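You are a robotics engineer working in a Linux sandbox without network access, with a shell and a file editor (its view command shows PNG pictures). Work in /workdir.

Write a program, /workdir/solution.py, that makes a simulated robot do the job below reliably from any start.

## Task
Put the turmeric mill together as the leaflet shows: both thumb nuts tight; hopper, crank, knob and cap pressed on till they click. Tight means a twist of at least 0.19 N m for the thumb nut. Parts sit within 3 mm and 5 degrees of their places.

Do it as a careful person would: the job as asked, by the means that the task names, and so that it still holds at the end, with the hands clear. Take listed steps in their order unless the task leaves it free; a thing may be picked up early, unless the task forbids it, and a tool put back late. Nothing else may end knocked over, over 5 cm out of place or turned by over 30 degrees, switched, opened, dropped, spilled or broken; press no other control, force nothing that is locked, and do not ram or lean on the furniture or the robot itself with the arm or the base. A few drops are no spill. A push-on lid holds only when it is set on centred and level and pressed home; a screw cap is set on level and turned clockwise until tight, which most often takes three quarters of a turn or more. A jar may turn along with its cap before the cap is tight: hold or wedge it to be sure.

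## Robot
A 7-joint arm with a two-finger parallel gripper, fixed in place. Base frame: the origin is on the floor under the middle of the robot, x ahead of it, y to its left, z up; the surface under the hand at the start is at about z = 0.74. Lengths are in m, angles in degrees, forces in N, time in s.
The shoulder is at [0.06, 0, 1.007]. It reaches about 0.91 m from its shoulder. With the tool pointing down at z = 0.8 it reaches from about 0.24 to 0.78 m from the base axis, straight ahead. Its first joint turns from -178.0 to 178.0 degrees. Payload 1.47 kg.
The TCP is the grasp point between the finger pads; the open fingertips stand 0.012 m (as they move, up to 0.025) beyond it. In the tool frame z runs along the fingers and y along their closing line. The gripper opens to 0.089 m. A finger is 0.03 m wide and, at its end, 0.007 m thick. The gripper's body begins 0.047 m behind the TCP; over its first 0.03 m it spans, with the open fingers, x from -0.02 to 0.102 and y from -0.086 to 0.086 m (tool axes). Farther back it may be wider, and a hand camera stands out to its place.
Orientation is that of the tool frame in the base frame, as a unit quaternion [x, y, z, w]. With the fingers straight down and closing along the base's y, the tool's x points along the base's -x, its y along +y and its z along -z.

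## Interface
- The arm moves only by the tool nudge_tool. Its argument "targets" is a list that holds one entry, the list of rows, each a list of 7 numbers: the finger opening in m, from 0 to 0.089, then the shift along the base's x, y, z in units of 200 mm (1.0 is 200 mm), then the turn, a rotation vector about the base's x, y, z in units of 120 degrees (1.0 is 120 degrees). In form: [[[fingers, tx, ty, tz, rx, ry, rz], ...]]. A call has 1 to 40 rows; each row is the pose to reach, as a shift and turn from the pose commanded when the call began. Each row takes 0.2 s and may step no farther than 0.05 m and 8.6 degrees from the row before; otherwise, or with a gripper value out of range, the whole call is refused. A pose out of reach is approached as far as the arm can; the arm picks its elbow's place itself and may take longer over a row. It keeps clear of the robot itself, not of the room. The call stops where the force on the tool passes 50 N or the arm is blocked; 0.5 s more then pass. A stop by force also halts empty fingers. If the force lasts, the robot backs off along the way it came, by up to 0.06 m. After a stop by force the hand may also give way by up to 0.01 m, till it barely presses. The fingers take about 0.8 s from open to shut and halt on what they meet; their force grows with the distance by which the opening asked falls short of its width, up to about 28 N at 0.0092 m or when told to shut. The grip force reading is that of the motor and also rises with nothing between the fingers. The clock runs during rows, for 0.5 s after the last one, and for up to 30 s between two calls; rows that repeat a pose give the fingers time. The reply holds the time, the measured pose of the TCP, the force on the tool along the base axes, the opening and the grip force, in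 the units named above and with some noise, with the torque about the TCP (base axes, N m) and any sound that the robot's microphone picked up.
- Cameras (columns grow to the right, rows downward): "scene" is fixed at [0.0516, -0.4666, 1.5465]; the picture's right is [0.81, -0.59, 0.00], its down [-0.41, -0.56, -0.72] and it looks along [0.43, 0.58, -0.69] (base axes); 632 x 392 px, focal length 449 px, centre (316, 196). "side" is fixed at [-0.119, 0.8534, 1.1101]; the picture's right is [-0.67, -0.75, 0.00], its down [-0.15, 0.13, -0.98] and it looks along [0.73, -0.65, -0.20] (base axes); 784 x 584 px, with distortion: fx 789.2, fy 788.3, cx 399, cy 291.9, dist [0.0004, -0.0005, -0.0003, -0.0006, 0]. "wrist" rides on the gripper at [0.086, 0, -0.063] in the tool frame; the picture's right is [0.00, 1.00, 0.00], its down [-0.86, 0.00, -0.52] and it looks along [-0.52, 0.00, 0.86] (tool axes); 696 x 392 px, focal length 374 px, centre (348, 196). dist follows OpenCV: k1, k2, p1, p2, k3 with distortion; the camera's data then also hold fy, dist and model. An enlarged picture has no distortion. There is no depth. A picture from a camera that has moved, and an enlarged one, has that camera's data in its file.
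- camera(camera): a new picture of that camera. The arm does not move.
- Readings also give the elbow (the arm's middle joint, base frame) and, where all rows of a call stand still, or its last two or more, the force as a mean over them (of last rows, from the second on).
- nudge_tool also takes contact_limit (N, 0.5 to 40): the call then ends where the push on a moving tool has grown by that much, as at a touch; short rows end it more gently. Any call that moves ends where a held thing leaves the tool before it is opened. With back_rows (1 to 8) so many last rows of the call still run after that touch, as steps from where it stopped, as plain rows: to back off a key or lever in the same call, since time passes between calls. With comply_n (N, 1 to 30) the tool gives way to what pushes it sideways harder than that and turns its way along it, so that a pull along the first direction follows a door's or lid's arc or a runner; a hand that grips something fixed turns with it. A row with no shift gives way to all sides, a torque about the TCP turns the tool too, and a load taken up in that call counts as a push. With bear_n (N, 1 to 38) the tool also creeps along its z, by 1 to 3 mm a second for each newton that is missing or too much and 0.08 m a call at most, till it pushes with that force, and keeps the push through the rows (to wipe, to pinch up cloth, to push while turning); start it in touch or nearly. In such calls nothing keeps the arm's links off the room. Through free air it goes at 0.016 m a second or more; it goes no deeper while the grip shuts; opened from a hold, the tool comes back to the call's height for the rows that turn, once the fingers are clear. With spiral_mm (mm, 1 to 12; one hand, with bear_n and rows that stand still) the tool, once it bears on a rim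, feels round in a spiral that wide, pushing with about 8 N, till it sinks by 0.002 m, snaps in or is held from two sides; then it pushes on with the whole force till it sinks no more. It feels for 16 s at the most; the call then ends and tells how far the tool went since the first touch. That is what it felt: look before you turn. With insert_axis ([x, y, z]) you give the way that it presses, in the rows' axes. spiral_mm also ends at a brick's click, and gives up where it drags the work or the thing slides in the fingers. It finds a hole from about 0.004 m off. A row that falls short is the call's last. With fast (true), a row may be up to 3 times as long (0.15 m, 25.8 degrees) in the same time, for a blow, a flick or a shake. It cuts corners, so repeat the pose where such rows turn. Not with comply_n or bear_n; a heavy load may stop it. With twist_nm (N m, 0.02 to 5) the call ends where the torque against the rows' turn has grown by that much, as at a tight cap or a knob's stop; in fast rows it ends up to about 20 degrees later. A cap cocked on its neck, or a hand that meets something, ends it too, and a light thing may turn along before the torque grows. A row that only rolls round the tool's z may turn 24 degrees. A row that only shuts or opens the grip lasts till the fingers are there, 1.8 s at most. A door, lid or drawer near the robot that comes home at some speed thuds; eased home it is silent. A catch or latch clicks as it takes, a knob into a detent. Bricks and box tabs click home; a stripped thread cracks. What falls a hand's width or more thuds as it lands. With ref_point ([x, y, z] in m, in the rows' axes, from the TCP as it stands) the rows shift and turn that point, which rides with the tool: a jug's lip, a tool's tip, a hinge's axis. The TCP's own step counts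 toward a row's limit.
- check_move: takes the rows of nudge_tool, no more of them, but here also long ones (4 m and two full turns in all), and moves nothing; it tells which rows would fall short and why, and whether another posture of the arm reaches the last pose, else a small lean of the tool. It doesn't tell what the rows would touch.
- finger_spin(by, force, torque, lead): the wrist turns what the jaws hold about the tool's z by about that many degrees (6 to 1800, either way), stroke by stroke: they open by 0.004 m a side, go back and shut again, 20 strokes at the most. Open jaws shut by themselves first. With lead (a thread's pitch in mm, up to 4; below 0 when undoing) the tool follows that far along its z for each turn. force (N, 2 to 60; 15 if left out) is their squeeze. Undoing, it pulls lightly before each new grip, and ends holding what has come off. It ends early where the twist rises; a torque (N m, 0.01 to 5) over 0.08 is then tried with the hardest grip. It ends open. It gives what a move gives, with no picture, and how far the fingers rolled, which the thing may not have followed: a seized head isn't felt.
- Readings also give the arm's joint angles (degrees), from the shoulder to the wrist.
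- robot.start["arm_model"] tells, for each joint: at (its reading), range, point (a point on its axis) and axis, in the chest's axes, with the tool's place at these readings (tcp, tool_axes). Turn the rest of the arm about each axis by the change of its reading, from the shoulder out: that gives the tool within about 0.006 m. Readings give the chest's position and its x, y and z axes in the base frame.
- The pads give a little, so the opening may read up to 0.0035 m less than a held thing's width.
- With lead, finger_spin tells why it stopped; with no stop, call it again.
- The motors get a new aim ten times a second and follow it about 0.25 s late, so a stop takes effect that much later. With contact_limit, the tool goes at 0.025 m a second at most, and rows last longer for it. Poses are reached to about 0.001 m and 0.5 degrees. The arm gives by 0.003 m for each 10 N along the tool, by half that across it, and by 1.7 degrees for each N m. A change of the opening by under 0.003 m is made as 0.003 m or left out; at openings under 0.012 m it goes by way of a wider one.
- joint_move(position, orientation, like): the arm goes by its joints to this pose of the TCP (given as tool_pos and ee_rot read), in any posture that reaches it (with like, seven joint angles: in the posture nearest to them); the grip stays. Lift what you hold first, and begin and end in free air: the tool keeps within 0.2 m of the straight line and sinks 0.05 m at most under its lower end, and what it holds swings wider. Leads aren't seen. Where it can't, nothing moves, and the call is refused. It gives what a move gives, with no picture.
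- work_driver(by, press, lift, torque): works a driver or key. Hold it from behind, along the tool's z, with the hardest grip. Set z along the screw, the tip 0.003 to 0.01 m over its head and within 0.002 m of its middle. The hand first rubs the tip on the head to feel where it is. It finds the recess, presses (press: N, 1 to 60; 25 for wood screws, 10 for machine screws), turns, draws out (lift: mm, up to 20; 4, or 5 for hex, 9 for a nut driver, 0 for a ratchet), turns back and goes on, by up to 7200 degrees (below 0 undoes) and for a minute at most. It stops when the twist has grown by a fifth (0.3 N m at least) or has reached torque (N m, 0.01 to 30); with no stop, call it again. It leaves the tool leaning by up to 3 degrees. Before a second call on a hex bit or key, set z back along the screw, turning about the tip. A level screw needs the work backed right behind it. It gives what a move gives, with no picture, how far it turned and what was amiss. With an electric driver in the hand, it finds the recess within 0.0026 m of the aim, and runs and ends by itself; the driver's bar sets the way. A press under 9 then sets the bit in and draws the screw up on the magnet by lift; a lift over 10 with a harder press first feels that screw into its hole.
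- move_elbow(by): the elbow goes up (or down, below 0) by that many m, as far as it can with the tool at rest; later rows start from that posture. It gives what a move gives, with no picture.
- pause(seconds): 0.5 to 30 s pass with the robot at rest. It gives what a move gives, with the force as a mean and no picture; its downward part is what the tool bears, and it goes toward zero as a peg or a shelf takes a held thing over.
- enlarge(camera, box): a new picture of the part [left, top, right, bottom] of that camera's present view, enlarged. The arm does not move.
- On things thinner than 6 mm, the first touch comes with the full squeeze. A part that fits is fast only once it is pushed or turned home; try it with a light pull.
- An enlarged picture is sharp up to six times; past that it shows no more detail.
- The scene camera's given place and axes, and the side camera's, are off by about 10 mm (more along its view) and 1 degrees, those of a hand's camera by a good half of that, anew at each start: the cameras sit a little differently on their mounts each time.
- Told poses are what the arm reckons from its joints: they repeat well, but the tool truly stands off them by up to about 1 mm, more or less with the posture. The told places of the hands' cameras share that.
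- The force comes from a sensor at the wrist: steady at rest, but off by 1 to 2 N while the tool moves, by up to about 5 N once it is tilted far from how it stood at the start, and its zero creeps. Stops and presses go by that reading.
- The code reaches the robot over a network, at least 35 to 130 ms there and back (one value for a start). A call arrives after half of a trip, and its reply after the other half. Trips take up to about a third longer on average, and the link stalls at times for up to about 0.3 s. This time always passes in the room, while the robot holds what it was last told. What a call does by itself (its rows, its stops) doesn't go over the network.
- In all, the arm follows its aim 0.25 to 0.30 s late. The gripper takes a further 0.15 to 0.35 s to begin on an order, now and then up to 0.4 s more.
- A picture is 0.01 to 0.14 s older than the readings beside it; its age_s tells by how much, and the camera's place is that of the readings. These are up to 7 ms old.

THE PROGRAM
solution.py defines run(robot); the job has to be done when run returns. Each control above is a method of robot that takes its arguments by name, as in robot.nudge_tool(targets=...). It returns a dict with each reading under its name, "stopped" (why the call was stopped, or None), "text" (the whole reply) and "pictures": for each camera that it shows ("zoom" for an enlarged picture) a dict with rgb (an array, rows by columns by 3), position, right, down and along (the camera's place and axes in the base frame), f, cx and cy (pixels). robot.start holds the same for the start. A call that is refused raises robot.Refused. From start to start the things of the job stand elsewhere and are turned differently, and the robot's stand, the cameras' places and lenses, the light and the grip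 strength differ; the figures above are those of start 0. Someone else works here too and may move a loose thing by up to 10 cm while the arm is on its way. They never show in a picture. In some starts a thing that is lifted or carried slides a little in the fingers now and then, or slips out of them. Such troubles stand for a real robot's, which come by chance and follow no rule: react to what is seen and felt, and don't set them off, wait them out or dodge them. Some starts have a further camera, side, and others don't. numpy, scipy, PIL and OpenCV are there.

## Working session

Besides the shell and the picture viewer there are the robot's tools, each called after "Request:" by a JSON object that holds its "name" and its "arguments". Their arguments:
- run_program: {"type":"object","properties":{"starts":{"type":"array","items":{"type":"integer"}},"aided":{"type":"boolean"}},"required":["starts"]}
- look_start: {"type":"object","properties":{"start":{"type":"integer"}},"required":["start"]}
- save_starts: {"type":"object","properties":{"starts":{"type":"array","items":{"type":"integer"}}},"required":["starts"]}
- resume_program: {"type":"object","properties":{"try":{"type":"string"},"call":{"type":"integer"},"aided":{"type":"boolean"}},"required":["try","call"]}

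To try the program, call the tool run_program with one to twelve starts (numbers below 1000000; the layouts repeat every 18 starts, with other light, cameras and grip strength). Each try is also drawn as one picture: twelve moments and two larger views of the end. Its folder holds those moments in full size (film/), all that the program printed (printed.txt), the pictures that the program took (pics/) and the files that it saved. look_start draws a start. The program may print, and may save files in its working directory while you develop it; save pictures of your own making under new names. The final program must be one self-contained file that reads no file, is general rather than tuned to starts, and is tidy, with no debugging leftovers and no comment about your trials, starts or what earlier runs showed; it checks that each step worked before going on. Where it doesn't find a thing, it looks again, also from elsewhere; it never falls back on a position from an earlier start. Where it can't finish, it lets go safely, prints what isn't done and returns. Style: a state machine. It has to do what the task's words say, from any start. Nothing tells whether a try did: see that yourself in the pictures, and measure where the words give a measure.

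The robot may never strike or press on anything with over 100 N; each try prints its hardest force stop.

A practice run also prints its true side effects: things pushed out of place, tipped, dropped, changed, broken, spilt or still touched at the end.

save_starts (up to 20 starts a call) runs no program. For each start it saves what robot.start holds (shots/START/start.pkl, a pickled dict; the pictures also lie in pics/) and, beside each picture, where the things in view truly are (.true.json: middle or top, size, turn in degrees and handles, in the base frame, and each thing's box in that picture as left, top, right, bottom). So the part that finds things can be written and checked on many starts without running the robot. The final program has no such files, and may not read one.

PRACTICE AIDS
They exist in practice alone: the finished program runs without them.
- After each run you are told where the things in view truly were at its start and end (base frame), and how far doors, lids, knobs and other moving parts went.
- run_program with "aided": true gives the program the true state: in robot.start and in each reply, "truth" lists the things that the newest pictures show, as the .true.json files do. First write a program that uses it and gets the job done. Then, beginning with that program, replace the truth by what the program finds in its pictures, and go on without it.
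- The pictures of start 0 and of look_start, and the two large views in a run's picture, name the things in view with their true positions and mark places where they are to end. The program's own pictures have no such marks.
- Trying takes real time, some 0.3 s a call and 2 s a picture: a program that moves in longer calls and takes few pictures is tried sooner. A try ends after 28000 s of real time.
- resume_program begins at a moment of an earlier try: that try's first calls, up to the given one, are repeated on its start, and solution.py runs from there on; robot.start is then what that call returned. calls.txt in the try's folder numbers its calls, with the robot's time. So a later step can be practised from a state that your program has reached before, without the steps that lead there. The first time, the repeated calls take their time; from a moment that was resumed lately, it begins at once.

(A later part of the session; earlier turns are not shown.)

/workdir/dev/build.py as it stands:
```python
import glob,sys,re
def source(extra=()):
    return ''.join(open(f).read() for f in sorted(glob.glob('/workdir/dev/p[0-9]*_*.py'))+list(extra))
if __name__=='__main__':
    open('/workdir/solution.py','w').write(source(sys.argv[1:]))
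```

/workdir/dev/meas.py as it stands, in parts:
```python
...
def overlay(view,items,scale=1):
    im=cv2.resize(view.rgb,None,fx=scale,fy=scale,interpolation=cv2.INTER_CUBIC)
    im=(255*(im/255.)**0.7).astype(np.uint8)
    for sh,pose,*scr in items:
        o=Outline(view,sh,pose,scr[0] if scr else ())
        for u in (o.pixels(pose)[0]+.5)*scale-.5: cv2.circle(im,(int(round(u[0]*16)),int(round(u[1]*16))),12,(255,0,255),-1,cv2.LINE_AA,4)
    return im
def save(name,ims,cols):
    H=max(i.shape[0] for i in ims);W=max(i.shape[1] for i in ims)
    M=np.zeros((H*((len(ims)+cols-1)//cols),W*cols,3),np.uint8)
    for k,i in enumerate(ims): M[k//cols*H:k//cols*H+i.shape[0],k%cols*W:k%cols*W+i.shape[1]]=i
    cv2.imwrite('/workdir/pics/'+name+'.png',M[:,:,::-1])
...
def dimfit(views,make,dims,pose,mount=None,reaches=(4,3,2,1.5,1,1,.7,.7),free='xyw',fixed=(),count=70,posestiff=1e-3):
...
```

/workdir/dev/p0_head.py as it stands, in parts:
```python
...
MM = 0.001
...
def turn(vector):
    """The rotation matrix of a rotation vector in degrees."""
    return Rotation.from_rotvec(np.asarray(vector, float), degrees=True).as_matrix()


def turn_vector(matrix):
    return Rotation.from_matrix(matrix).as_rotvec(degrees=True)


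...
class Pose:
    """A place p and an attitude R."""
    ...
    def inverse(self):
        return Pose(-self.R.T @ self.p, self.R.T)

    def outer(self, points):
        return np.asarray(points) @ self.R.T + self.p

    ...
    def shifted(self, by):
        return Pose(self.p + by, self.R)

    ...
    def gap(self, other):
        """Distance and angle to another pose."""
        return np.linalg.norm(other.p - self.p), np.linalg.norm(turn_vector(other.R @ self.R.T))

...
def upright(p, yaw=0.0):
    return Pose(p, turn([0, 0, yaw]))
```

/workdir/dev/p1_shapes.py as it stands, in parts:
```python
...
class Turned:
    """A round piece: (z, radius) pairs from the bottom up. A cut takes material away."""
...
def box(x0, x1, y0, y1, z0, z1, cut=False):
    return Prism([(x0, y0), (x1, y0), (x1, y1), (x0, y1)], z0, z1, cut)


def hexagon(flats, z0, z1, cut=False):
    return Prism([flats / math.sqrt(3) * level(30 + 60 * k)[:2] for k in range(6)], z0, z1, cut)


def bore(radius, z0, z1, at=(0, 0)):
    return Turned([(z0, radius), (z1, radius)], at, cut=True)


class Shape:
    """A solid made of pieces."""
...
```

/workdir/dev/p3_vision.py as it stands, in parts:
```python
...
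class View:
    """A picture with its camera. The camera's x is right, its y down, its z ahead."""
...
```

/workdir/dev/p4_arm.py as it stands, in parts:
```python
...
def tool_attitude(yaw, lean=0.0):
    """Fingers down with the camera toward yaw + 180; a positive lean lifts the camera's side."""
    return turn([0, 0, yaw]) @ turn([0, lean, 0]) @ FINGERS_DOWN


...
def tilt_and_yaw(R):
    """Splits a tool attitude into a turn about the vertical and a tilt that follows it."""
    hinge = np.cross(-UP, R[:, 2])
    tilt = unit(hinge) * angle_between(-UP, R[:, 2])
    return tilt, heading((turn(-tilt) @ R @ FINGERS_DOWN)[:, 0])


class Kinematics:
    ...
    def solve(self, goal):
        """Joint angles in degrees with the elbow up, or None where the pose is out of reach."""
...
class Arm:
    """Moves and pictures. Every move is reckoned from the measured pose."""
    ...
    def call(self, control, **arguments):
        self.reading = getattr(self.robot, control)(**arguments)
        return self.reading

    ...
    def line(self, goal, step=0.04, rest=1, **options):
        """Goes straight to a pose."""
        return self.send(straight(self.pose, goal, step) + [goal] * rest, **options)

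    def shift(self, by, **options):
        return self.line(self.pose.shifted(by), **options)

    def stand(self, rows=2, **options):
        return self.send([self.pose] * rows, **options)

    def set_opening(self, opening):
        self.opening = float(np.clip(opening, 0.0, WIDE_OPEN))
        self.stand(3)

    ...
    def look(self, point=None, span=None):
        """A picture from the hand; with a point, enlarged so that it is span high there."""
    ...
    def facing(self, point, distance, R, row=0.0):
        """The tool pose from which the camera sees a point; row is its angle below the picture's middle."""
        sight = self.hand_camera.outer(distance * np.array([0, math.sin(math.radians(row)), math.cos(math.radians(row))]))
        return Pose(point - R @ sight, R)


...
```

```bash
cd /workdir && cat > dev/m_mill.py <<'E'
exec(open('/workdir/dev/meas.py').read())
D=pickle.load(open('/workdir/runs/007_start0/out.pkl','rb'))
m=Pose(np.array([0.2,-0.9,8.9])*MM,turn([-.57,.75,.25]))
V=[View(p,m) for p in D['mill']+D['millz']]
def mill(bx,by,bz,px,pr,pz,sz,sr,hr,h0,h1,nr,h2,fl,flz,sx,sy,scr,scz,r0,r1,ry0,ry1,rz,bk,bkz,ay,a0,a1,br,bi,bt,cr):
    P=[box(-bx,bx,-by,by,0,bz),Turned([(h0,hr),(h1,hr),(h1,nr),(h2-1,nr),(h2,nr-1)]),hexagon(fl,flz,h2-1,True),hexagon(fl+2,h2-.1,h2,True),box(-r1,r1,ry1,bk,bz,bkz)]
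    for s in (-1,1):
        P+=[Turned([(bz,pr),(pz,pr),(pz,sr),(sz-1,sr),(sz,sr-1)],(s*px,0)),box(*sorted((s*r0,s*r1)),ry0,ry1,bz,rz),box(*sorted((s*(hr-1),s*(px-pr+1))),-ay,ay,a0,a1)]
        P+=[Turned([(bz,scr),(scz,scr)],(s*sx,y)) for y in (-sy,sy)]
    P+=[bore(bi,bt-.1,bt),bore(br,bt-.1,bt),bore(cr,flz-.1,flz)]
    return Shape(*P)
dims=dict(bx=69,by=47.3,bz=10,px=50,pr=8,pz=134.5,sz=159,sr=3,hr=27,h0=55,h1=81,nr=24.5,h2=88,fl=36.7,flz=63,sx=59.3,sy=37.3,scr=4,scz=11.2,r0=27,r1=30.6,ry0=-40,ry1=33,rz=18.4,bk=37,bkz=22,ay=7,a0=57.5,a1=74,br=7.2,bi=5.5,bt=66,cr=13)
pose=upright([0.619,0.124,0.74],-90)
pose=dimfit(V,mill,dims,pose,m,reaches=(2,1.5,1.5,1,1,.7,.7,.5),free='xyzw')
save('m1',[overlay(V[k],[(mill(**dims),pose)]) for k in (3,8,14,18,23,22)],2)
pickle.dump((m.p,m.R),open('/workdir/dev/mount0.pkl','wb'))
for v in V[:14]:
    d=dict(dims); import io,contextlib
    with contextlib.redirect_stdout(io.StringIO()): p=dimfit([v],mill,d,pose,None,reaches=(1,.7),free='xyzuvw',fixed=list(dims))
    print(((p.outer([0,0,.1])-pose.outer([0,0,.1]))/MM).round(2),turn_vector(p.R@pose.R.T).round(2))
E
time python3 dev/m_mill.py
```

```text
rms px 0.49 pose [0.6189 0.1242 0.74  ] -90.06 {'bx': 71.0, 'by': 48.86, 'bz': 8.53, 'px': 51.78, 'pr': 8.21, 'pz': 135.89, 'sz': 160.96, 'sr': 3.05, 'hr': 27.93, 'h0': 53.76, 'h1': 80.65, 'nr': 25.37, 'h2': 89.0, 'fl': 38.48, 'flz': 61.75, 'sx': 61.28, 'sy': 38.32, 'scr': 4.38, 'scz': 9.02, 'r0': 27.59, 'r1': 31.97, 'ry0': -40.75, 'ry1': 32.04, 'rz': 16.08, 'bk': 37.02, 'bkz': 20.82, 'ay': 7.17, 'a0': 57.2, 'a1': 73.25, 'br': 7.58, 'bi': 5.51, 'bt': 66.77, 'cr': 13.44}
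mount [ 0.64 -2.48 -0.91] [-0.86   0.67   0.332]
[-0.44  0.07  0.46] [ 0.03 -0.04  0.04]
[-0.14 -0.08  0.5 ] [-0.03  0.15  0.09]
[-0.    0.12  0.16] [-0.03 -0.23  0.07]
[-0.21 -0.09 -0.35] [ 0.16 -0.22 -0.02]
[-0.1   0.13  0.33] [ 0.04 -0.17  0.05]
[-0.05  0.16  1.3 ] [-0.07 -0.16  0.08]
[-0.46 -0.19 -0.76] [-0.04  0.06  0.03]
[0.15 0.13 0.27] [ 0.07 -0.03 -0.01]
[ 0.22 -0.13  0.05] [ 0.1  -0.17 -0.08]
[-0.15  0.03 -0.39] [ 0.11 -0.01  0.05]
[-0.15 -0.03 -0.62] [ 0.07  0.01 -0.02]
[ 0.04  0.33 -0.09] [ 0.11 -0.08 -0.02]
[-0.34 -0.03  0.54] [-0.05 -0.18 -0.02]
[-0.16  0.24 -0.31] [-0.01 -0.21 -0.1 ]
real	0m46.131s
user	0m46.519s
sys	0m0.370s
```

View /workdir/pics/m1.png

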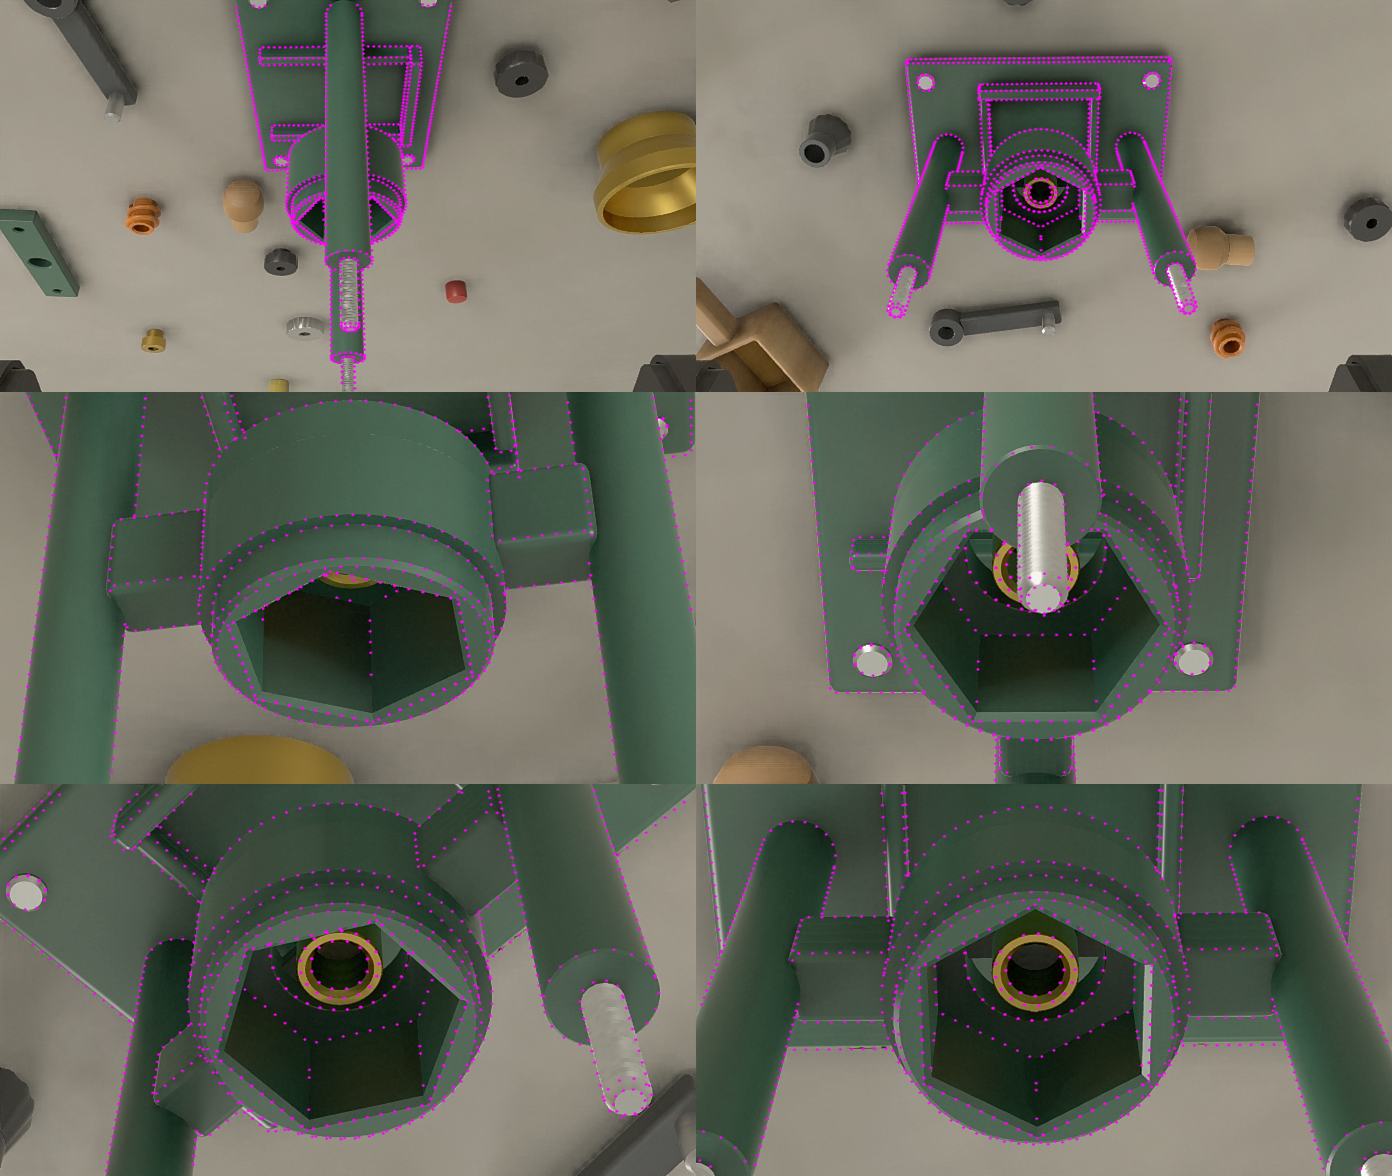

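```bash
cd /workdir && cat > dev/x_views2.py <<'E'

import pickle,time
def run(robot):
    arm=Arm(robot); out={}
    def go(goal):
        q=arm.kinematics.solve(goal)
        if q is None: return False
        t=arm.reading['time_s'];t0=time.time(); q0=np.array(arm.reading['joint angles'])
        try: arm.call('joint_move',position=goal.p.tolist(),orientation=Rotation.from_matrix(goal.R).as_quat().tolist(),like=q.tolist())
        except robot.Refused as e: log.append('refused '+str(e)); return False
        log.append(f'{arm.reading["stopped"]} dq {np.abs(q-q0).max():.0f} dt {arm.reading["time_s"]-t:.1f} {time.time()-t0:.1f} {np.round(arm.pose.gap(goal),4)} {q.round()} {arm.reading["joint angles"]}')
        arm.stand(1); log.append(f'    {np.round(arm.pose.gap(goal),4)}')
        arm.line(goal); log[-1]+=(f'    {np.round(arm.pose.gap(goal),4)}')
        return True
    def rec(name,c,span):
        v=arm.look(c,span)
        out.setdefault(name,[]).append(dict(rgb=v.rgb,position=v.told.p,right=v.told.R[:,0],down=v.told.R[:,1],along=v.told.R[:,2],f=v.f,cx=v.centre[0]+.5,cy=v.centre[1]+.5,tp=arm.pose.p,tR=arm.pose.R))
    log=[]
    c=np.array([0.619,0.124,0.815])
    for yaw,lean,d,side,row in [(-10,0,.45,0,0),(-10,0,.25,.1,0),(-10,0,.25,-.1,0),(-10,0,.4,.2,-15),(-10,0,.4,-.2,15),(-90,0,.25,.1,-5),(-90,0,.25,-.1,5),(-90,0,.42,0,-12),(-180,20,.25,.1,0),(-180,20,.25,-.1,0),(-180,20,.42,0,-12),(-270,0,.25,.1,0),(-270,0,.25,-.1,0),(-270,0,.42,0,-12)]:
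        R=tool_attitude(yaw,lean)
        if go(arm.facing(c,d,R,row).shifted(side*R[:,1])): rec('mill',c,0.19)
    log.append(arm.reading['text'])
    pickle.dump(out,open('out.pkl','wb')); open('log.txt','w').write('\n'.join(log))
E
python3 dev/build.py dev/x_views2.py
```

```text
(no output)
```

Request:
{"name": "run_program", "arguments": {"starts": [0]}}

```text
start 0: the program ran to its end; ended at 51 s after 48 calls; force stops 0; side effects: none; picture: runs/008_start0/film.png
truly, at the start (base frame, m): catch scoop middle [0.491, 0.313, 0.757], turned 116.0 degrees; six-sided ring burr middle [0.75, 0.221, 0.757], turned 54.0 degrees; mill spindle middle [0.64, 0.37, 0.808], turned -66.0 degrees; brass spacer middle [0.593, 0.512, 0.746], turned -42.0 degrees; cone burr middle [0.622, 0.242, 0.753], turned 93.0 degrees; feed auger middle [0.483, 0.004, 0.75], turned 173.0 degrees; bearing bridge middle [0.388, -0.062, 0.745], turned 84.0 degrees; flanged bush middle [0.431, -0.23, 0.749], turned 44.0 degrees; fineness ring middle [0.58, -0.215, 0.745], turned 170.0 degrees; brass hopper middle [0.799, 0.068, 0.762], turned 54.0 degrees; thumb nut middle [0.707, 0.135, 0.747], turned -96.0 degrees; thumb nut middle [0.569, -0.069, 0.747], turned 69.0 degrees; mill crank middle [0.496, 0.154, 0.752], turned -82.0 degrees; crank knob middle [0.553, 0.019, 0.753], turned -95.0 degrees; red spindle cap middle [0.714, -0.131, 0.747], turned 6.0 degrees
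truly, at the end (base frame, m): catch scoop middle [0.491, 0.313, 0.757], turned 116.0 degrees; six-sided ring burr middle [0.75, 0.221, 0.757], turned 54.0 degrees; mill spindle middle [0.64, 0.37, 0.808], turned -66.0 degrees; brass spacer middle [0.593, 0.512, 0.746], turned -42.0 degrees; cone burr middle [0.622, 0.242, 0.753], turned 93.0 degrees; feed auger middle [0.483, 0.004, 0.75], turned 173.0 degrees; bearing bridge middle [0.388, -0.062, 0.745], turned 84.0 degrees; flanged bush middle [0.431, -0.23, 0.749], turned 44.0 degrees; fineness ring middle [0.58, -0.215, 0.745], turned 170.0 degrees; brass hopper middle [0.799, 0.068, 0.762], turned 54.0 degrees; thumb nut middle [0.707, 0.135, 0.747], turned -96.0 degrees; thumb nut middle [0.569, -0.069, 0.747], turned 69.0 degrees; mill crank middle [0.496, 0.154, 0.752], turned -82.0 degrees; crank knob middle [0.553, 0.019, 0.753], turned -95.0 degrees; red spindle cap middle [0.714, -0.131, 0.747], turned 6.0 degrees
```

```bash
cd /workdir && R=$(ls -d runs/*|tail -1) && echo $R && cut -c1-170 $R/log.txt | head -32; sed -i "s#^V=.*#D2=pickle.load(open('/workdir/$R/out.pkl','rb')); V=[View(p,m) for p in D2['mill']+D['mill'][::2]+D['millz'][::2]]#; s/reaches=(2,1.5,1.5,1,1,.7,.7,.5)/reaches=(3,2,2,1.5,1.5,1,1,.7,.7,.5)/" dev/m_mill.py && python3 dev/m_mill.py
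```

```text
runs/008_start0
None dq 24 dt 2.1 1.1 [0.0011 0.2298] [  20.   -6.    0.   95.    0.   90. -150.] [20.5, -5.9, -0.4, 95.5, -0.3, 90.4, -149.9]
    [0.0004 0.2298]    [0.0005 0.3628]
None dq 28 dt 1.5 0.8 [0.0004 0.3576] [  23.   22.    0.   89.    0.   70. -147.] [21.8, 21.9, 1.8, 88.5, -0.6, 69.8, -146.2]
    [0.0002 0.1896]    [1.000e-04 1.896e-01]
None dq 21 dt 2.1 1.1 [0.0011 0.1896] [   4.    6.    0.  110.    0.   64. -166.] [7.6, 6.0, -3.8, 110.1, 0.5, 64.1, -166.3]
    [0.0005 0.1896]    [0.0003 0.1896]
None dq 89 dt 2.7 1.4 [0.0004 0.3032] [ 13.  49.   0.  44.   0.  87. -77.] [13.1, 49.2, -1.2, 43.0, 1.0, 88.0, -77.8]
    [3.000e-04 3.032e-01]    [3.000e-04 3.801e-01]
None dq 68 dt 2.3 1.2 [0.0009 0.3032] [ 22.   6.   0. 112.   0.  62. -68.] [20.3, 5.4, 1.8, 112.8, -0.2, 61.6, -67.9]
    [0.0004 0.1985]    [0.001  0.1985]
None dq 73 dt 2.3 1.2 [0.0007 0.2292] [ 17.  33.   0.  40.  -0. 107. -73.] [17.0, 33.1, 1.2, 40.5, -0.8, 106.4, -72.4]
    [0.0005 0.2292]    [0.0007 0.3032]
None dq 81 dt 2.6 1.4 [0.0006 0.1877] [  3.   2.   0. 121.  -2.  37.   4.] [5.2, 2.1, -2.6, 120.7, -1.2, 37.1, 3.4]
    [0.0004 0.12  ]    [0.0009 0.12  ]
None dq 29 dt 2.3 1.2 [0.0012 0.2218] [ 24.  11.   0. 109. -12.  42.  32.] [23.6, 11.0, 0.7, 108.9, -12.0, 42.6, 31.8]
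    [0.0006 0.2218]    [0.0012 0.2218]
None dq 23 dt 1.6 0.8 [0.0008 0.234 ] [ 16.  -9.   0. 103.  -6.  66.  18.] [18.8, -8.8, -2.2, 103.6, -6.7, 65.9, 18.1]
    [0.0005 0.234 ]    [0.0008 0.2496]
None dq 82 dt 2.6 1.4 [0.0003 0.1985] [ 10.  -1.   0. 118.   0.  63. 100.] [12.2, -0.5, -2.3, 117.8, 0.1, 62.8, 100.1]
    [0.0002 0.1985]    [0.0002 0.1985]
None dq 62 dt 2.3 1.2 [0.0005 0.1985] [ 7. 43.  0. 56.  0. 81. 97.] [6.8, 42.7, 0.3, 55.8, -0.1, 81.6, 97.1]
    [0.0004 0.1985]    [0.0004 0.1985]
None dq 19 dt 1.5 0.8 [0.0008 0.1985] [  7.  24.   0.  55.   0. 101.  97.] [7.5, 23.4, -0.3, 55.7, 0.2, 100.8, 97.3]
    [0.0005 0.1985]    [0.0005 0.1985]
time_s: 51.0
tool_pos: [0.618, 0.0717, 1.1486]
ee_rot: [-0.706, 0.708, 0.001, 0.0]
wrist_force: [-0.5, -0.4, 0.2]
moment: [0.06, -0.08, -0.01]
grip_width: 0.0888
finger_force: 0.1
joint angles: [7.5, 23.6, -0.3, 55.5, 0.2, 101.0, 97.3]
rms px 0.46 pose [0.6189 0.1242 0.7417] -89.9 {'bx': 68.49, 'by': 47.32, 'bz': 8.82, 'px': 50.06, 'pr': 7.94, 'pz': 132.37, 'sz': 156.82, 'sr': 2.99, 'hr': 27.0, 'h0': 52.73, 'h1': 78.83, 'nr': 24.53, 'h2': 86.86, 'fl': 37.09, 'flz': 60.47, 'sx': 59.19, 'sy': 37.12, 'scr': 4.13, 'scz': 9.3, 'r0': 26.61, 'r1': 30.85, 'ry0': -39.4, 'ry1': 30.9, 'rz': 16.05, 'bk': 36.05, 'bkz': 20.7, 'ay': 6.84, 'a0': 55.88, 'a1': 71.71, 'br': 7.34, 'bi': 5.33, 'bt': 65.25, 'cr': 12.97}
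mount [ 0.49 -1.52  9.15] [-0.702  0.715  0.235]
[ 0.28 -0.17  0.47] [0.12 0.22 0.18]
[-0.29 -0.02  0.3 ] [ 0.02 -0.13  0.  ]
[0.14 0.14 0.11] [-0.05  0.09 -0.01]
[-0.33 -0.12 -0.46] [ 0.   -0.05 -0.08]
[ 0.01 -0.25 -0.34] [ 0.02 -0.11 -0.03]
[ 0.1  -0.28 -0.25] [-0.01 -0.1  -0.  ]
[-0.08 -0.11 -0.15] [-0.05 -0.2   0.01]
[-0.12  0.15 -0.24] [ 0.06 -0.17 -0.05]
[ 0.17  0.23 -0.18] [ 0.01 -0.04  0.04]
[-0.13  0.08  0.32] [-0.   -0.19 -0.15]
[-0.24  0.26 -0.74] [-0.   -0.1  -0.14]
[ 0.46  0.26 -0.11] [-0.04 -0.13 -0.11]
[-0.41  0.02  0.43] [ 0.01 -0.04  0.23]
[0.01 0.09 0.16] [-0.02 -0.19  0.06]
```

```bash
cd /workdir && cat > dev/x_t.py <<'E'

import pickle,time
def run(robot):
    arm=Arm(robot); log=[]
    goal=Pose([0.62,0.12,0.97],tool_attitude(-90))
    q=arm.kinematics.solve(goal)
    arm.call('joint_move',position=goal.p.tolist(),orientation=Rotation.from_matrix(goal.R).as_quat().tolist(),like=q.tolist())
    def rep(tag,cam=False):
        s=f'{tag} t={arm.reading["time_s"]} {((arm.pose.p-goal.p)/MM).round(1)} {turn_vector(arm.pose.R@goal.R.T).round(2)} F{arm.force} M{arm.reading["moment"]}'
        if cam:
            v=arm.look(); t=v.told@arm.told_mount.inverse(); s+=f' cam {((t.p-goal.p)/MM).round(1)} {turn_vector(t.R@goal.R.T).round(2)}'
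        log.append(s)
    rep('jm',1)
    for k in range(4): arm.stand(2); rep('stand',1)
    for d in ([1,0,0],[1,0,0],[-2,0,0],[0,.5,0],[0,.5,0],[0,-1,0],[0,0,-30],[0,0,30],[0,0,-60]):
        arm.shift(np.array(d)*MM); rep(str(d)); arm.stand(2); rep('   stand',1)
    arm.call('pause',seconds=1); rep('pause')
    for g in (0.04,0.02,0.015,0.089):
        arm.set_opening(g); rep(f'open {g} {arm.width}')
    open('log.txt','w').write('\n'.join(log))
E
python3 dev/build.py dev/x_t.py
cat > dev/m_parts.py <<'E'
exec(open('/workdir/dev/meas.py').read())
D=pickle.load(open('/workdir/runs/007_start0/out.pkl','rb'))
m=Pose(*pickle.load(open('/workdir/dev/mount0.pkl','rb')))
T={t['name']:t for t in json.load(open('/workdir/shots/0/pics/000_side.true.json'))['things']} if (json:=__import__('json')) else 0
Z=0.7405
def P(x,y,yaw=0,z=Z): return upright([x,y,z],yaw)
M={
'burr':(lambda f,h,b:Shape(hexagon(f,0,h),bore(b,0,h)),dict(f=36,h=34,b=13),P(.75,.221,54)),
'cone':(lambda r0,r1,z1,r2,h,b:Shape(Turned([(0,r0),(z1,r1),(z1,r2),(h,r2)]),bore(b,0,h)),dict(r0=12,r1=8,z1=17,r2=8,h=27,b=5.4),P(.622,.242)),
'auger':(lambda r,h,b,R,z0,z1:Shape(Turned([(0,r),(h,r)]),Turned([(z0,R),(z1,R)]),bore(b,0,h)),dict(r=7.5,h=20,b=5.4,R=10,z0=3,z1=16),P(.483,.004)),
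'spacer':(lambda r,h,b:Shape(Turned([(0,r),(h,r)]),bore(b,0,h)),dict(r=8,h=12,b=5.4),P(.593,.512)),
'bush':(lambda r0,z1,r1,h,b:Shape(Turned([(0,r0),(z1,r0),(z1,r1),(h,r1)]),bore(b,0,h)),dict(r0=8,z1=8,r1=11.5,h=18,b=5.4),P(.431,-.23)),
'ring':(lambda r,h,b,r2:Shape(Turned([(0,r),(h-1,r),(h,r2)]),bore(b,0,h)),dict(r=17.7,h=11,b=5.4,r2=16.8),P(.58,-.215)),
'nut2':(lambda r0,z1,r1,h,b:Shape(Turned([(0,r0),(z1,r0),(z1,r1),(h,r1)]),bore(b,0,h)),dict(r0=8,z1=5,r1=12.6,h=14,b=3.2),P(.569,-.069)),
'cap':(lambda r,z1,h,r2:Shape(Turned([(0,r),(z1,r),(h,r2)])),dict(r=9,z1=12.5,h=15,r2=7.5),P(.714,-.131)),
'hopper':(lambda r0,z1,z2,r2,h,b0,b1,zi:Shape(Turned([(0,r0),(z1,r0),(z2,r2),(h,r2)]),Turned([(0,b0),(z1,b0),(zi,b1),(h,b1)],cut=True)),dict(r0=28,z1=15,z2=34,r2=37,h=44,b0=25,b1=34.5,zi=34),P(.799,.068)),
'tip':(lambda r,z1,r2,h:Shape(Turned([(0,r),(z1,r),(z1,r2),(h-1,r2),(h,r2-1)])),dict(r=5,z1=120,r2=3.5,h=129),P(.64,.37,0,Z+.004)),
'holder':(lambda a,z1,b,h,r:Shape(box(-a,a,-a,a,0,z1),box(-b,b,-b,b,z1,h),bore(r,4,h),Turned([(h,5),(120,5)])),dict(a=34,z1=6,b=18,h=30,r=6),P(.64,.37,-66)),
'bridge':(lambda l,w,h,b,c,s:Shape(box(-l,l,-w,w,0,h),bore(c,0,h),bore(b,0,h,(s,0)),bore(b,0,h,(-s,0))),dict(l=62,w=13,h=10,b=3.6,c=8.5,s=50),P(.388,-.062,84)),
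'crank':(lambda r,h,b,l,w,z0,z1,px,pr,ph:Shape(Turned([(0,r),(h,r)]),box(9,l,-w,w,z0,z1),Turned([(z1,pr),(ph-1,pr),(ph,pr-1)],(px,0)),bore(b,0,h)),dict(r=11,h=10,b=5.3,l=74,w=7,z0=0,z1=8,px=66,pr=4,ph=24),P(.496-.0315*math.cos(math.radians(-82)),.154-.0315*math.sin(math.radians(-82)),-82)),
'scoop':(lambda w,l,h,t,fl,hw,hl,z0,z1:Shape(box(-w,w,-l,l,0,h),box(t-w,w-t,t-l,l-t,fl,h,True),box(-hw,hw,-hl,-l,z0,z1)),dict(w=26,l=31,h=34,t=4,fl=4,hw=7,hl=71,z0=10,z1=24),P(.491,.313,116)@Pose([0,.02,0])),
'knob':(lambda r0,z1,z2,r1,z3,r2,h,b:Shape(Turned([(0,r0),(z1,r0),(z2,r1),(z3,r1),(h,r2)]),bore(b,0,15)),dict(r0=9,z1=17,z2=23,r1=13,z3=31,r2=8.5,h=38,b=4.2),Pose([.553,0.0,Z+.013],turn([0,0,-5])@turn([-90,0,0]))),
}
ims=[]
for n,(mk,d,p) in M.items():
    V=[View(x,m) for x in D[n]]
    print(n,len(V),end=' ')
    free='xyw' if n in('burr','holder','bridge','crank','scoop','knob') else 'xy'
    import io,contextlib
    with contextlib.redirect_stdout(io.StringIO()): p=dimfit(V,mk,d,p,reaches=(3,2,1.5),free=free,fixed=list(d))
    p=dimfit(V,mk,d,p,reaches=(2.5,2,1.5,1,1,.7,.5,.5),free=free,count=150 if n=='tip' else 70)
    for v in (V[0],V[-1]):
        im=overlay(v,[(mk(**d),p)]); ims.append(cv2.resize(im[:,152:544],(260,260),interpolation=cv2.INTER_AREA))
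save('m1',ims,6)
E
python3 dev/m_parts.py
```

```text
burr 1 rms px 0.28 pose [0.7504 0.22   0.7405] 53.81 {'f': 36.03, 'h': 34.28, 'b': 13.35}
cone 4 rms px 0.67 pose [0.623  0.2419 0.7405] 0.0 {'r0': 12.23, 'r1': 7.95, 'z1': 16.05, 'r2': 8.0, 'h': 26.87, 'b': 5.36}
auger 4 rms px 0.8 pose [0.4843 0.0033 0.7405] 0.0 {'r': 7.91, 'h': 19.97, 'b': 6.01, 'R': 10.59, 'z0': 2.88, 'z1': 15.87}
spacer 1 rms px 0.4 pose [0.5939 0.5118 0.7405] 0.0 {'r': 8.02, 'h': 11.08, 'b': 5.33}
bush 4 rms px 0.65 pose [ 0.4325 -0.2307  0.7405] 0.0 {'r0': 7.54, 'z1': 9.14, 'r1': 11.47, 'h': 17.64, 'b': 5.35}
ring 4 rms px 0.67 pose [ 0.5807 -0.2165  0.7405] 0.0 {'r': 17.12, 'h': 11.14, 'b': 5.33, 'r2': 17.22}
nut2 4 rms px 0.86 pose [ 0.5701 -0.0693  0.7405] 0.0 {'r0': 7.37, 'z1': 5.38, 'r1': 12.81, 'h': 13.39, 'b': 3.48}
cap 2 rms px 0.58 pose [ 0.7148 -0.1315  0.7405] 0.0 {'r': 8.98, 'z1': 10.67, 'h': 13.73, 'r2': 8.12}
hopper 1 rms px 0.22 pose [0.7999 0.0669 0.7405] 0.0 {'r0': 28.0, 'z1': 16.43, 'z2': 34.88, 'r2': 36.94, 'h': 43.11, 'b0': 24.92, 'b1': 34.1, 'zi': 32.29}
tip 2 rms px 0.5 pose [0.641  0.3691 0.7445] 0.0 {'r': 5.03, 'z1': 119.31, 'r2': 3.52, 'h': 128.52}
holder 2 rms px 0.42 pose [0.6411 0.3692 0.7405] -65.88 {'a': 33.96, 'z1': 3.38, 'b': 21.44, 'h': 28.36, 'r': 6.09}
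bridge 3 rms px 0.42 pose [ 0.3888 -0.0632  0.7405] 83.78 {'l': 61.88, 'w': 12.8, 'h': 9.04, 'b': 3.35, 'c': 8.23, 's': 50.05}
crank 4 rms px 0.35 pose [0.4921 0.1849 0.7405] -81.69 {'r': 10.89, 'h': 11.3, 'b': 5.3, 'l': 73.9, 'w': 6.96, 'z0': 1.63, 'z1': 7.12, 'px': 66.01, 'pr': 4.02, 'ph': 24.04}
scoop 4 rms px 0.42 pose [0.4734 0.3038 0.7405] 116.33 {'w': 25.23, 'l': 30.52, 'h': 33.25, 't': 3.8, 'fl': 5.1, 'hw': 6.13, 'hl': 71.34, 'z0': 13.33, 'z1': 25.75}
knob 4 rms px 0.68 pose [ 5.521e-01 -2.000e-04  7.535e-01] -5.04 {'r0': 8.98, 'z1': 15.25, 'z2': 20.78, 'r1': 12.93, 'z3': 30.24, 'r2': 10.33, 'h': 35.05, 'b': 4.73}
```

Request:
{"name": "run_program", "arguments": {"starts": [0]}}

```text
start 0: the program ran to its end; ended at 37 s after 42 calls; force stops 0; side effects: none; picture: runs/009_start0/film.png
truly, at the start (base frame, m): catch scoop middle [0.491, 0.313, 0.757], turned 116.0 degrees; six-sided ring burr middle [0.75, 0.221, 0.757], turned 54.0 degrees; mill spindle middle [0.64, 0.37, 0.808], turned -66.0 degrees; brass spacer middle [0.593, 0.512, 0.746], turned -42.0 degrees; cone burr middle [0.622, 0.242, 0.753], turned 93.0 degrees; feed auger middle [0.483, 0.004, 0.75], turned 173.0 degrees; bearing bridge middle [0.388, -0.062, 0.745], turned 84.0 degrees; flanged bush middle [0.431, -0.23, 0.749], turned 44.0 degrees; fineness ring middle [0.58, -0.215, 0.745], turned 170.0 degrees; brass hopper middle [0.799, 0.068, 0.762], turned 54.0 degrees; thumb nut middle [0.707, 0.135, 0.747], turned -96.0 degrees; thumb nut middle [0.569, -0.069, 0.747], turned 69.0 degrees; mill crank middle [0.496, 0.154, 0.752], turned -82.0 degrees; crank knob middle [0.553, 0.019, 0.753], turned -95.0 degrees; red spindle cap middle [0.714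, -0.131, 0.747], turned 6.0 degrees
truly, at the end (base frame, m): catch scoop middle [0.491, 0.313, 0.757], turned 116.0 degrees; six-sided ring burr middle [0.75, 0.221, 0.757], turned 54.0 degrees; mill spindle middle [0.64, 0.37, 0.808], turned -66.0 degrees; brass spacer middle [0.593, 0.512, 0.746], turned -42.0 degrees; cone burr middle [0.622, 0.242, 0.753], turned 93.0 degrees; feed auger middle [0.483, 0.004, 0.75], turned 173.0 degrees; bearing bridge middle [0.388, -0.062, 0.745], turned 84.0 degrees; flanged bush middle [0.431, -0.23, 0.749], turned 44.0 degrees; fineness ring middle [0.58, -0.215, 0.745], turned 170.0 degrees; brass hopper middle [0.799, 0.068, 0.762], turned 54.0 degrees; thumb nut middle [0.707, 0.135, 0.747], turned -96.0 degrees; thumb nut middle [0.569, -0.069, 0.747], turned 69.0 degrees; mill crank middle [0.496, 0.154, 0.752], turned -82.0 degrees; crank knob middle [0.553, 0.019, 0.753], turned -95.0 degrees; red spindle cap middle [0.714, -0.131, 0.747], turned 6.0 degrees; spindle holder middle [0.64, 0.37, 0.755], turned -66.0 degrees
```

```bash
cd /workdir && R=$(ls -d runs/*|tail -1) && cat $R/log.txt
```

```text
jm t=2.7 [0.2 1.3 0.9] [-0.08 -0.08  0.16] F[-0.3  0.  -0.2] M[0.01, -0.04, -0.01] cam [1.1 0.2 1. ] [-0.03 -0.17 -0.03]
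stand t=4.7 [-0.6  0.2 -0.5] [-0.16 -0.    0.16] F[-0.4 -0.1 -0.2] M[0.01, -0.05, 0.0] cam [ 0.3 -0.8 -0.3] [-0.02 -0.11  0.  ]
stand t=5.8 [-0.4  0.3 -0.3] [-0.08 -0.08 -0.  ] F[-0.3  0.1  0.1] M[-0.03, -0.06, 0.0] cam [ 0.4 -0.6 -0.2] [-0.02 -0.13  0.01]
stand t=7.0 [-0.4  0.3 -0.3] [-0.08 -0.08  0.16] F[-0.3  0.3  0.1] M[-0.04, -0.05, 0.0] cam [ 0.4 -0.7 -0.2] [-0.02 -0.13  0.01]
stand t=8.2 [-0.4  0.3 -0.3] [-0.08 -0.08 -0.  ] F[-0.4  0.1 -0.2] M[-0.01, -0.06, 0.0] cam [ 0.4 -0.6 -0.1] [-0.02 -0.13  0.01]
[1, 0, 0] t=9.4 [ 1.1  0.2 -0.3] [-0.08 -0.08  0.16] F[-0.6  0.4  0.3] M[-0.07, -0.09, 0.0]
   stand t=10.4 [ 1.   0.2 -0.4] [-0.08 -0.08  0.16] F[-0.6  0.4  0.4] M[-0.06, -0.09, 0.0] cam [ 1.8 -0.6 -0.3] [-0.   -0.15 -0.02]
[1, 0, 0] t=11.6 [ 1.9 -0.1 -0.2] [-0.08 -0.08 -0.  ] F[-0.5  0.1 -0.1] M[-0.02, -0.07, 0.0]
   stand t=12.6 [ 1.9  0.  -0.2] [-0.08 -0.08  0.16] F[-0.4  0.   0. ] M[0.0, -0.06, 0.0] cam [ 2.8 -0.9 -0.1] [-0.01 -0.15 -0.01]
[-2, 0, 0] t=13.8 [ 0.3 -0.5  0. ] [-0.16 -0.    0.16] F[-0.2  0.3  0.3] M[-0.04, -0.03, 0.0]
   stand t=14.8 [ 0.4 -0.4  0.1] [-0.08 -0.08  0.16] F[-0.4  0.1  0.4] M[-0.02, -0.05, 0.01] cam [ 1.1 -1.1 -0. ] [-0.02 -0.16 -0.02]
[0, 0.5, 0] t=16.0 [-0.5  0.1 -0.2] [-0.08 -0.08  0.16] F[-0.1  0.3  0.2] M[-0.06, -0.02, 0.01]
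   stand t=17.1 [-0.4  0.1 -0.2] [-0.08 -0.08  0.16] F[-0.3  0.3 -0.1] M[-0.05, -0.05, 0.01] cam [ 0.6 -0.6 -0.1] [-0.   -0.13 -0.01]
[0, 0.5, 0] t=18.2 [ 0.3  1.2 -0.1] [-0.08 -0.08  0.16] F[-0.4  0.2 -0.1] M[-0.03, -0.06, 0.0]
   stand t=19.3 [ 0.3  1.1 -0.1] [-0.08 -0.08  0.16] F[-0.4  0.  -0.1] M[0.0, -0.07, 0.0] cam [ 1.1  0.3 -0. ] [-0.02 -0.13 -0.02]
[0, -1, 0] t=20.5 [-0.4  0.2 -0.1] [-0.16 -0.   -0.  ] F[-0.3 -0.1  0.1] M[0.01, -0.04, 0.0]
   stand t=21.5 [-0.3  0.3 -0.1] [-0.08 -0.08  0.16] F[-0.3  0.   0.1] M[0.01, -0.05, 0.0] cam [ 0.6 -0.7  0. ] [-0.   -0.13 -0.01]
[0, 0, -30] t=22.7 [ -0.6   0.2 -30.3] [-0.16 -0.    0.16] F[-0.3  0.  -0.2] M[0.0, -0.04, 0.0]
   stand t=23.7 [ -0.1   0.1 -30.1] [-0.08 -0.08  0.16] F[ 0.   0.4 -0.1] M[-0.05, 0.0, 0.0] cam [  0.7  -0.7 -30.1] [-0.03 -0.14 -0.01]
[0, 0, 30] t=24.9 [-0.2  0.1  0.6] [-0.08 -0.08  0.16] F[-0.4  0.  -0.1] M[-0.01, -0.07, 0.0]
   stand t=25.9 [-0.2  0.   0.3] [-0.16 -0.    0.16] F[-0.4  0.2  0.2] M[-0.04, -0.06, 0.0] cam [ 0.5 -0.9  0.4] [-0.03 -0.13  0.  ]
[0, 0, -60] t=27.3 [ -0.1   0.2 -60. ] [-0.16 -0.   -0.  ] F[-0.2  0.2 -0.2] M[-0.02, -0.03, 0.0]
   stand t=28.4 [ -0.1   0.4 -59.8] [-0.08 -0.08  0.16] F[-0.4  0.2  0.1] M[-0.04, -0.06, 0.0] cam [  0.9  -0.6 -60. ] [ 0.   -0.15 -0.  ]
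pause t=30.1 [ -0.1   0.4 -59.9] [-0.08 -0.08  0.16] F[-0.3  0.1  0.2] M[-0.02, -0.04, 0.0]
open 0.04 0.0397 t=32.0 [ -0.1   0.4 -59.8] [-0.08 -0.08  0.16] F[-0.2  0.1  0. ] M[-0.02, -0.04, 0.0]
open 0.02 0.0195 t=33.6 [ -0.1   0.4 -59.8] [-0.08 -0.08  0.16] F[-0.3  0.1  0. ] M[-0.01, -0.05, 0.0]
open 0.015 0.0144 t=35.3 [ -0.1   0.4 -59.8] [-0.08 -0.08  0.16] F[-0.3  0.1  0.1] M[-0.01, -0.05, -0.01]
open 0.089 0.0888 t=37.3 [ -0.1   0.4 -59.8] [-0.08 -0.08  0.16] F[-0.3  0.2  0.4] M[-0.03, -0.05, 0.01]
```

View /workdir/pics/m1.png

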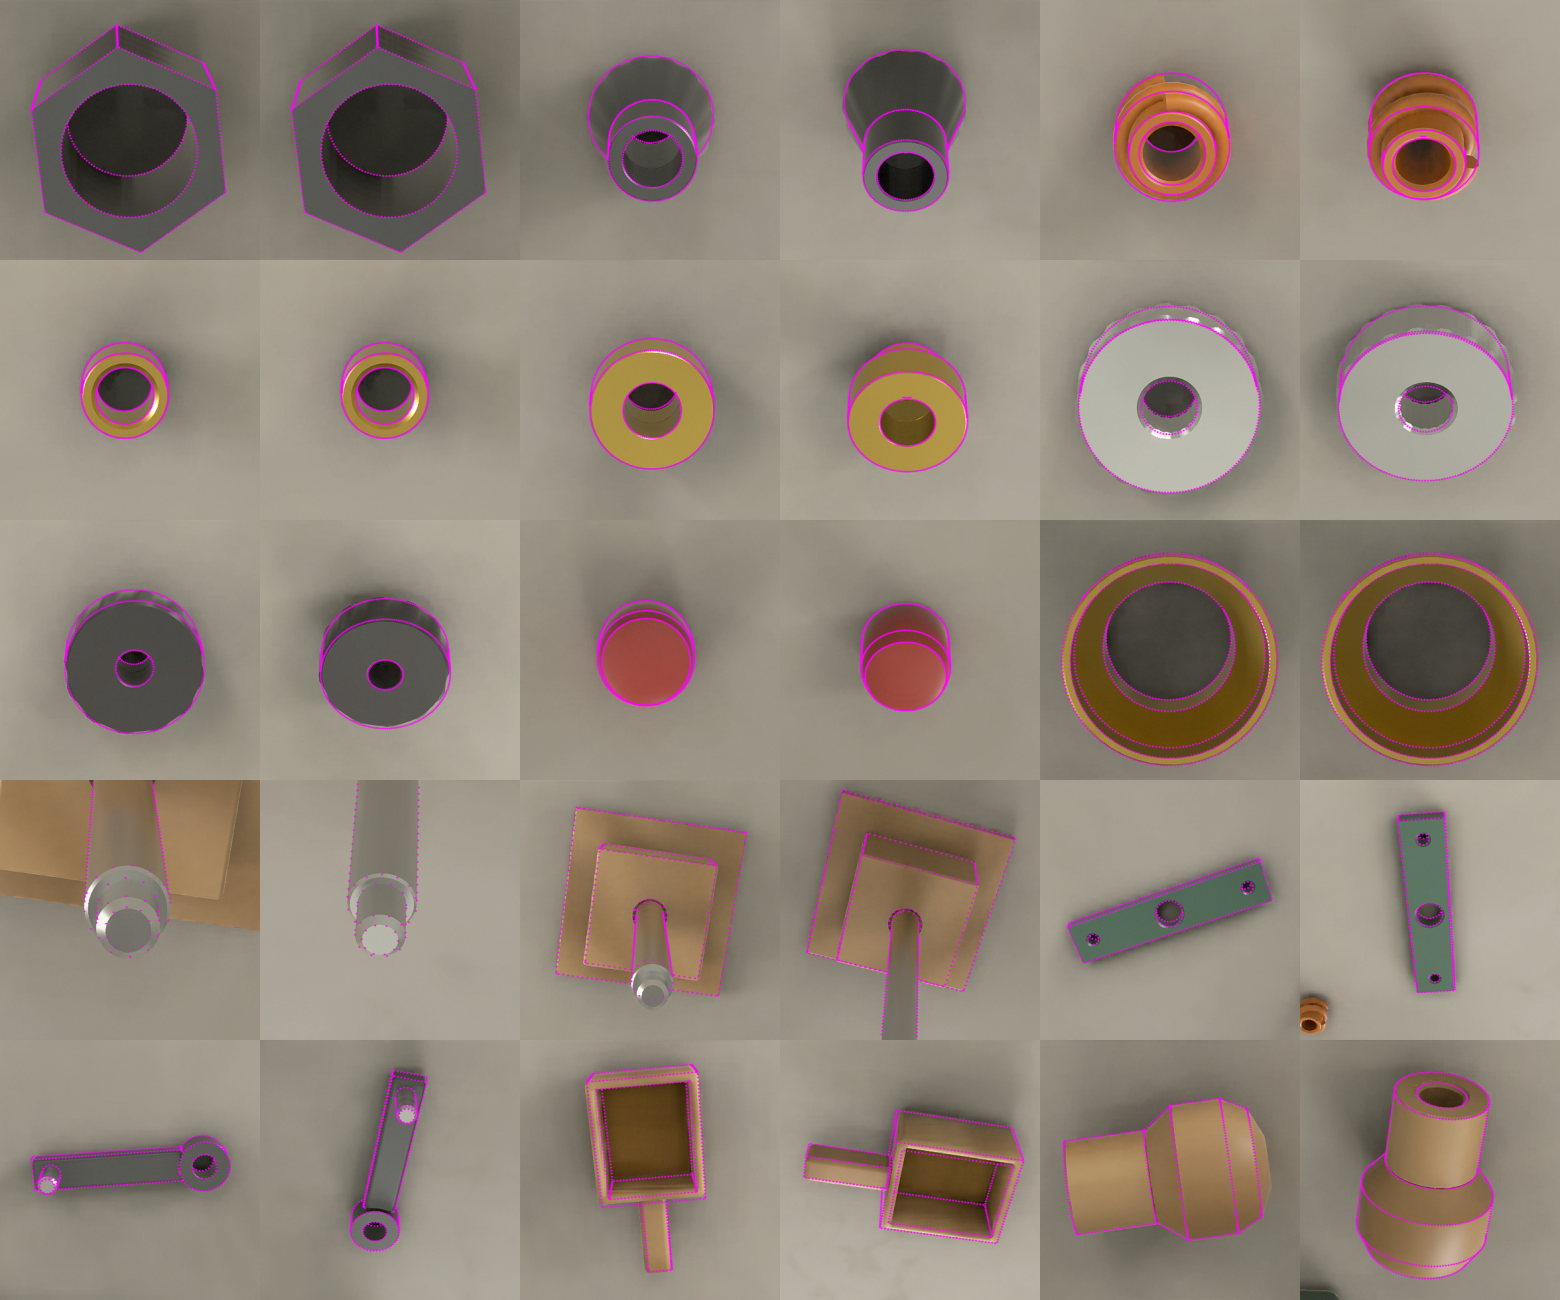

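```bash
cd /workdir && python3 - <<'E'
exec(open('/workdir/dev/meas.py').read())
np.set_printoptions(precision=2,suppress=True)
D=pickle.load(open('/workdir/runs/007_start0/out.pkl','rb'));D2=pickle.load(open('/workdir/runs/008_start0/out.pkl','rb'))
N=Pose([0.086,0,-0.063],np.array([[0,1,0],[-0.856,0,-0.517],[-0.517,0,0.856]]).T); N.R=Rotation.from_matrix(N.R).as_matrix()
for p in D2['mill']+D['millz'][:8]+D['ring']:
    v=View(p,Pose()); t=Pose(p['tp'],p['tR']).inverse()@v.told
    print(t.p/MM,turn_vector(t.R@N.R.T),p['tp'],round(tilt_and_yaw(p['tR'])[1]))
for s in range(0,18,2):
    st=pickle.load(open(f'/workdir/shots/{s}/start.pkl','rb')); v=View(st['pictures']['wrist'],Pose())
    t=Pose(st['tool_pos'],Rotation.from_quat(st['ee_rot']).as_matrix()).inverse()@v.told
    print(s,t.p/MM,turn_vector(t.R@N.R.T))
E
```

```text
[ 85.95  -0.92 -63.2 ] [-0.04 -0.03  0.01] [0.47 0.15 1.14] -10
[ 86.21  -0.79 -63.21] [ 0.04 -0.15 -0.01] [0.59 0.23 0.97] -10
[ 85.9   -0.84 -63.42] [ 0.06 -0.18 -0.03] [0.56 0.03 0.97] -10
[ 85.73   0.51 -63.26] [-0.04 -0.05  0.12] [0.72 0.15 0.98] -90
[ 85.39  -0.17 -63.18] [-0.08 -0.06  0.08] [0.52 0.19 0.95] -90
[ 85.23   0.23 -63.36] [-0.08  0.02  0.07] [0.62 0.18 1.15] -90
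[ 86.39   1.05 -63.23] [ 0.01  0.04 -0.05] [0.61 0.02 0.97] -180
[ 86.29   0.55 -63.09] [-0.02  0.08  0.05] [0.61 0.22 0.97] -180
[ 86.38   0.49 -63.06] [-0.03  0.03 -0.03] [0.55 0.12 1.15] -180
[ 87.21  -0.16 -63.32] [ 0.07  0.03 -0.09] [0.52 0.08 0.97] 90
[ 87.01  -0.26 -63.22] [ 0.08  0.02 -0.07] [0.72 0.08 0.97] 90
[ 86.81  -0.36 -63.22] [ 0.08  0.02 -0.08] [0.62 0.07 1.15] 90
[ 86.09  -1.31 -62.94] [-0.02 -0.13 -0.09] [0.49 0.14 0.97] -10
[ 86.09  -0.77 -63.07] [-0.01 -0.17  0.09] [0.55 0.13 1.01] -10
[ 85.51  -0.61 -63.43] [-0.08 -0.07 -0.04] [0.57 0.18 1.01] -50
[ 85.28   0.27 -62.82] [-0.07  0.04  0.04] [0.62 0.27 0.96] -90
[ 85.58   0.02 -63.26] [-0.1  -0.06 -0.03] [0.62 0.19 1.01] -90
[ 85.33   0.11 -63.84] [-0.07  0.04 -0.03] [0.62 0.13 1.02] -90
[ 85.68   0.72 -63.34] [-0.09 -0.01  0.  ] [0.67 0.18 1.01] -135
[ 86.5    0.72 -63.34] [-0.03  0.03 -0.05] [0.6  0.13 1.02] -180
[ 85.64  -0.73 -63.49] [ 0.05 -0.06 -0.12] [ 0.56 -0.21  0.95] -38
[ 85.84   0.5  -63.17] [-0.11 -0.08  0.04] [ 0.66 -0.    0.94] -112
[ 86.74   0.81 -63.32] [ 0.    0.12 -0.04] [ 0.58 -0.21  0.95] 158
[ 86.74  -0.37 -63.56] [0.07 0.05 0.02] [ 0.55 -0.29  0.94] 67
0 [ 86.27  -0.8  -63.17] [-0.01 -0.11 -0.06]
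2 [ 85.17  -0.57 -63.37] [-0.03  0.03  0.03]
4 [ 86.8   -0.47 -63.3 ] [ 0.09 -0.11  0.02]
6 [ 87.1   -0.23 -63.4 ] [-0.01  0.03  0.08]
8 [ 85.98  -1.11 -63.67] [-0.06 -0.07  0.07]
10 [ 86.2   -0.97 -63.  ] [-0.11  0.05 -0.03]
12 [ 86.8  -0.5 -63.5] [ 0.   -0.01  0.01]
14 [ 85.8   -0.85 -63.1 ] [ 0.05 -0.01  0.1 ]
16 [ 87.2    0.15 -63.1 ] [-0.1  -0.04 -0.05]
```

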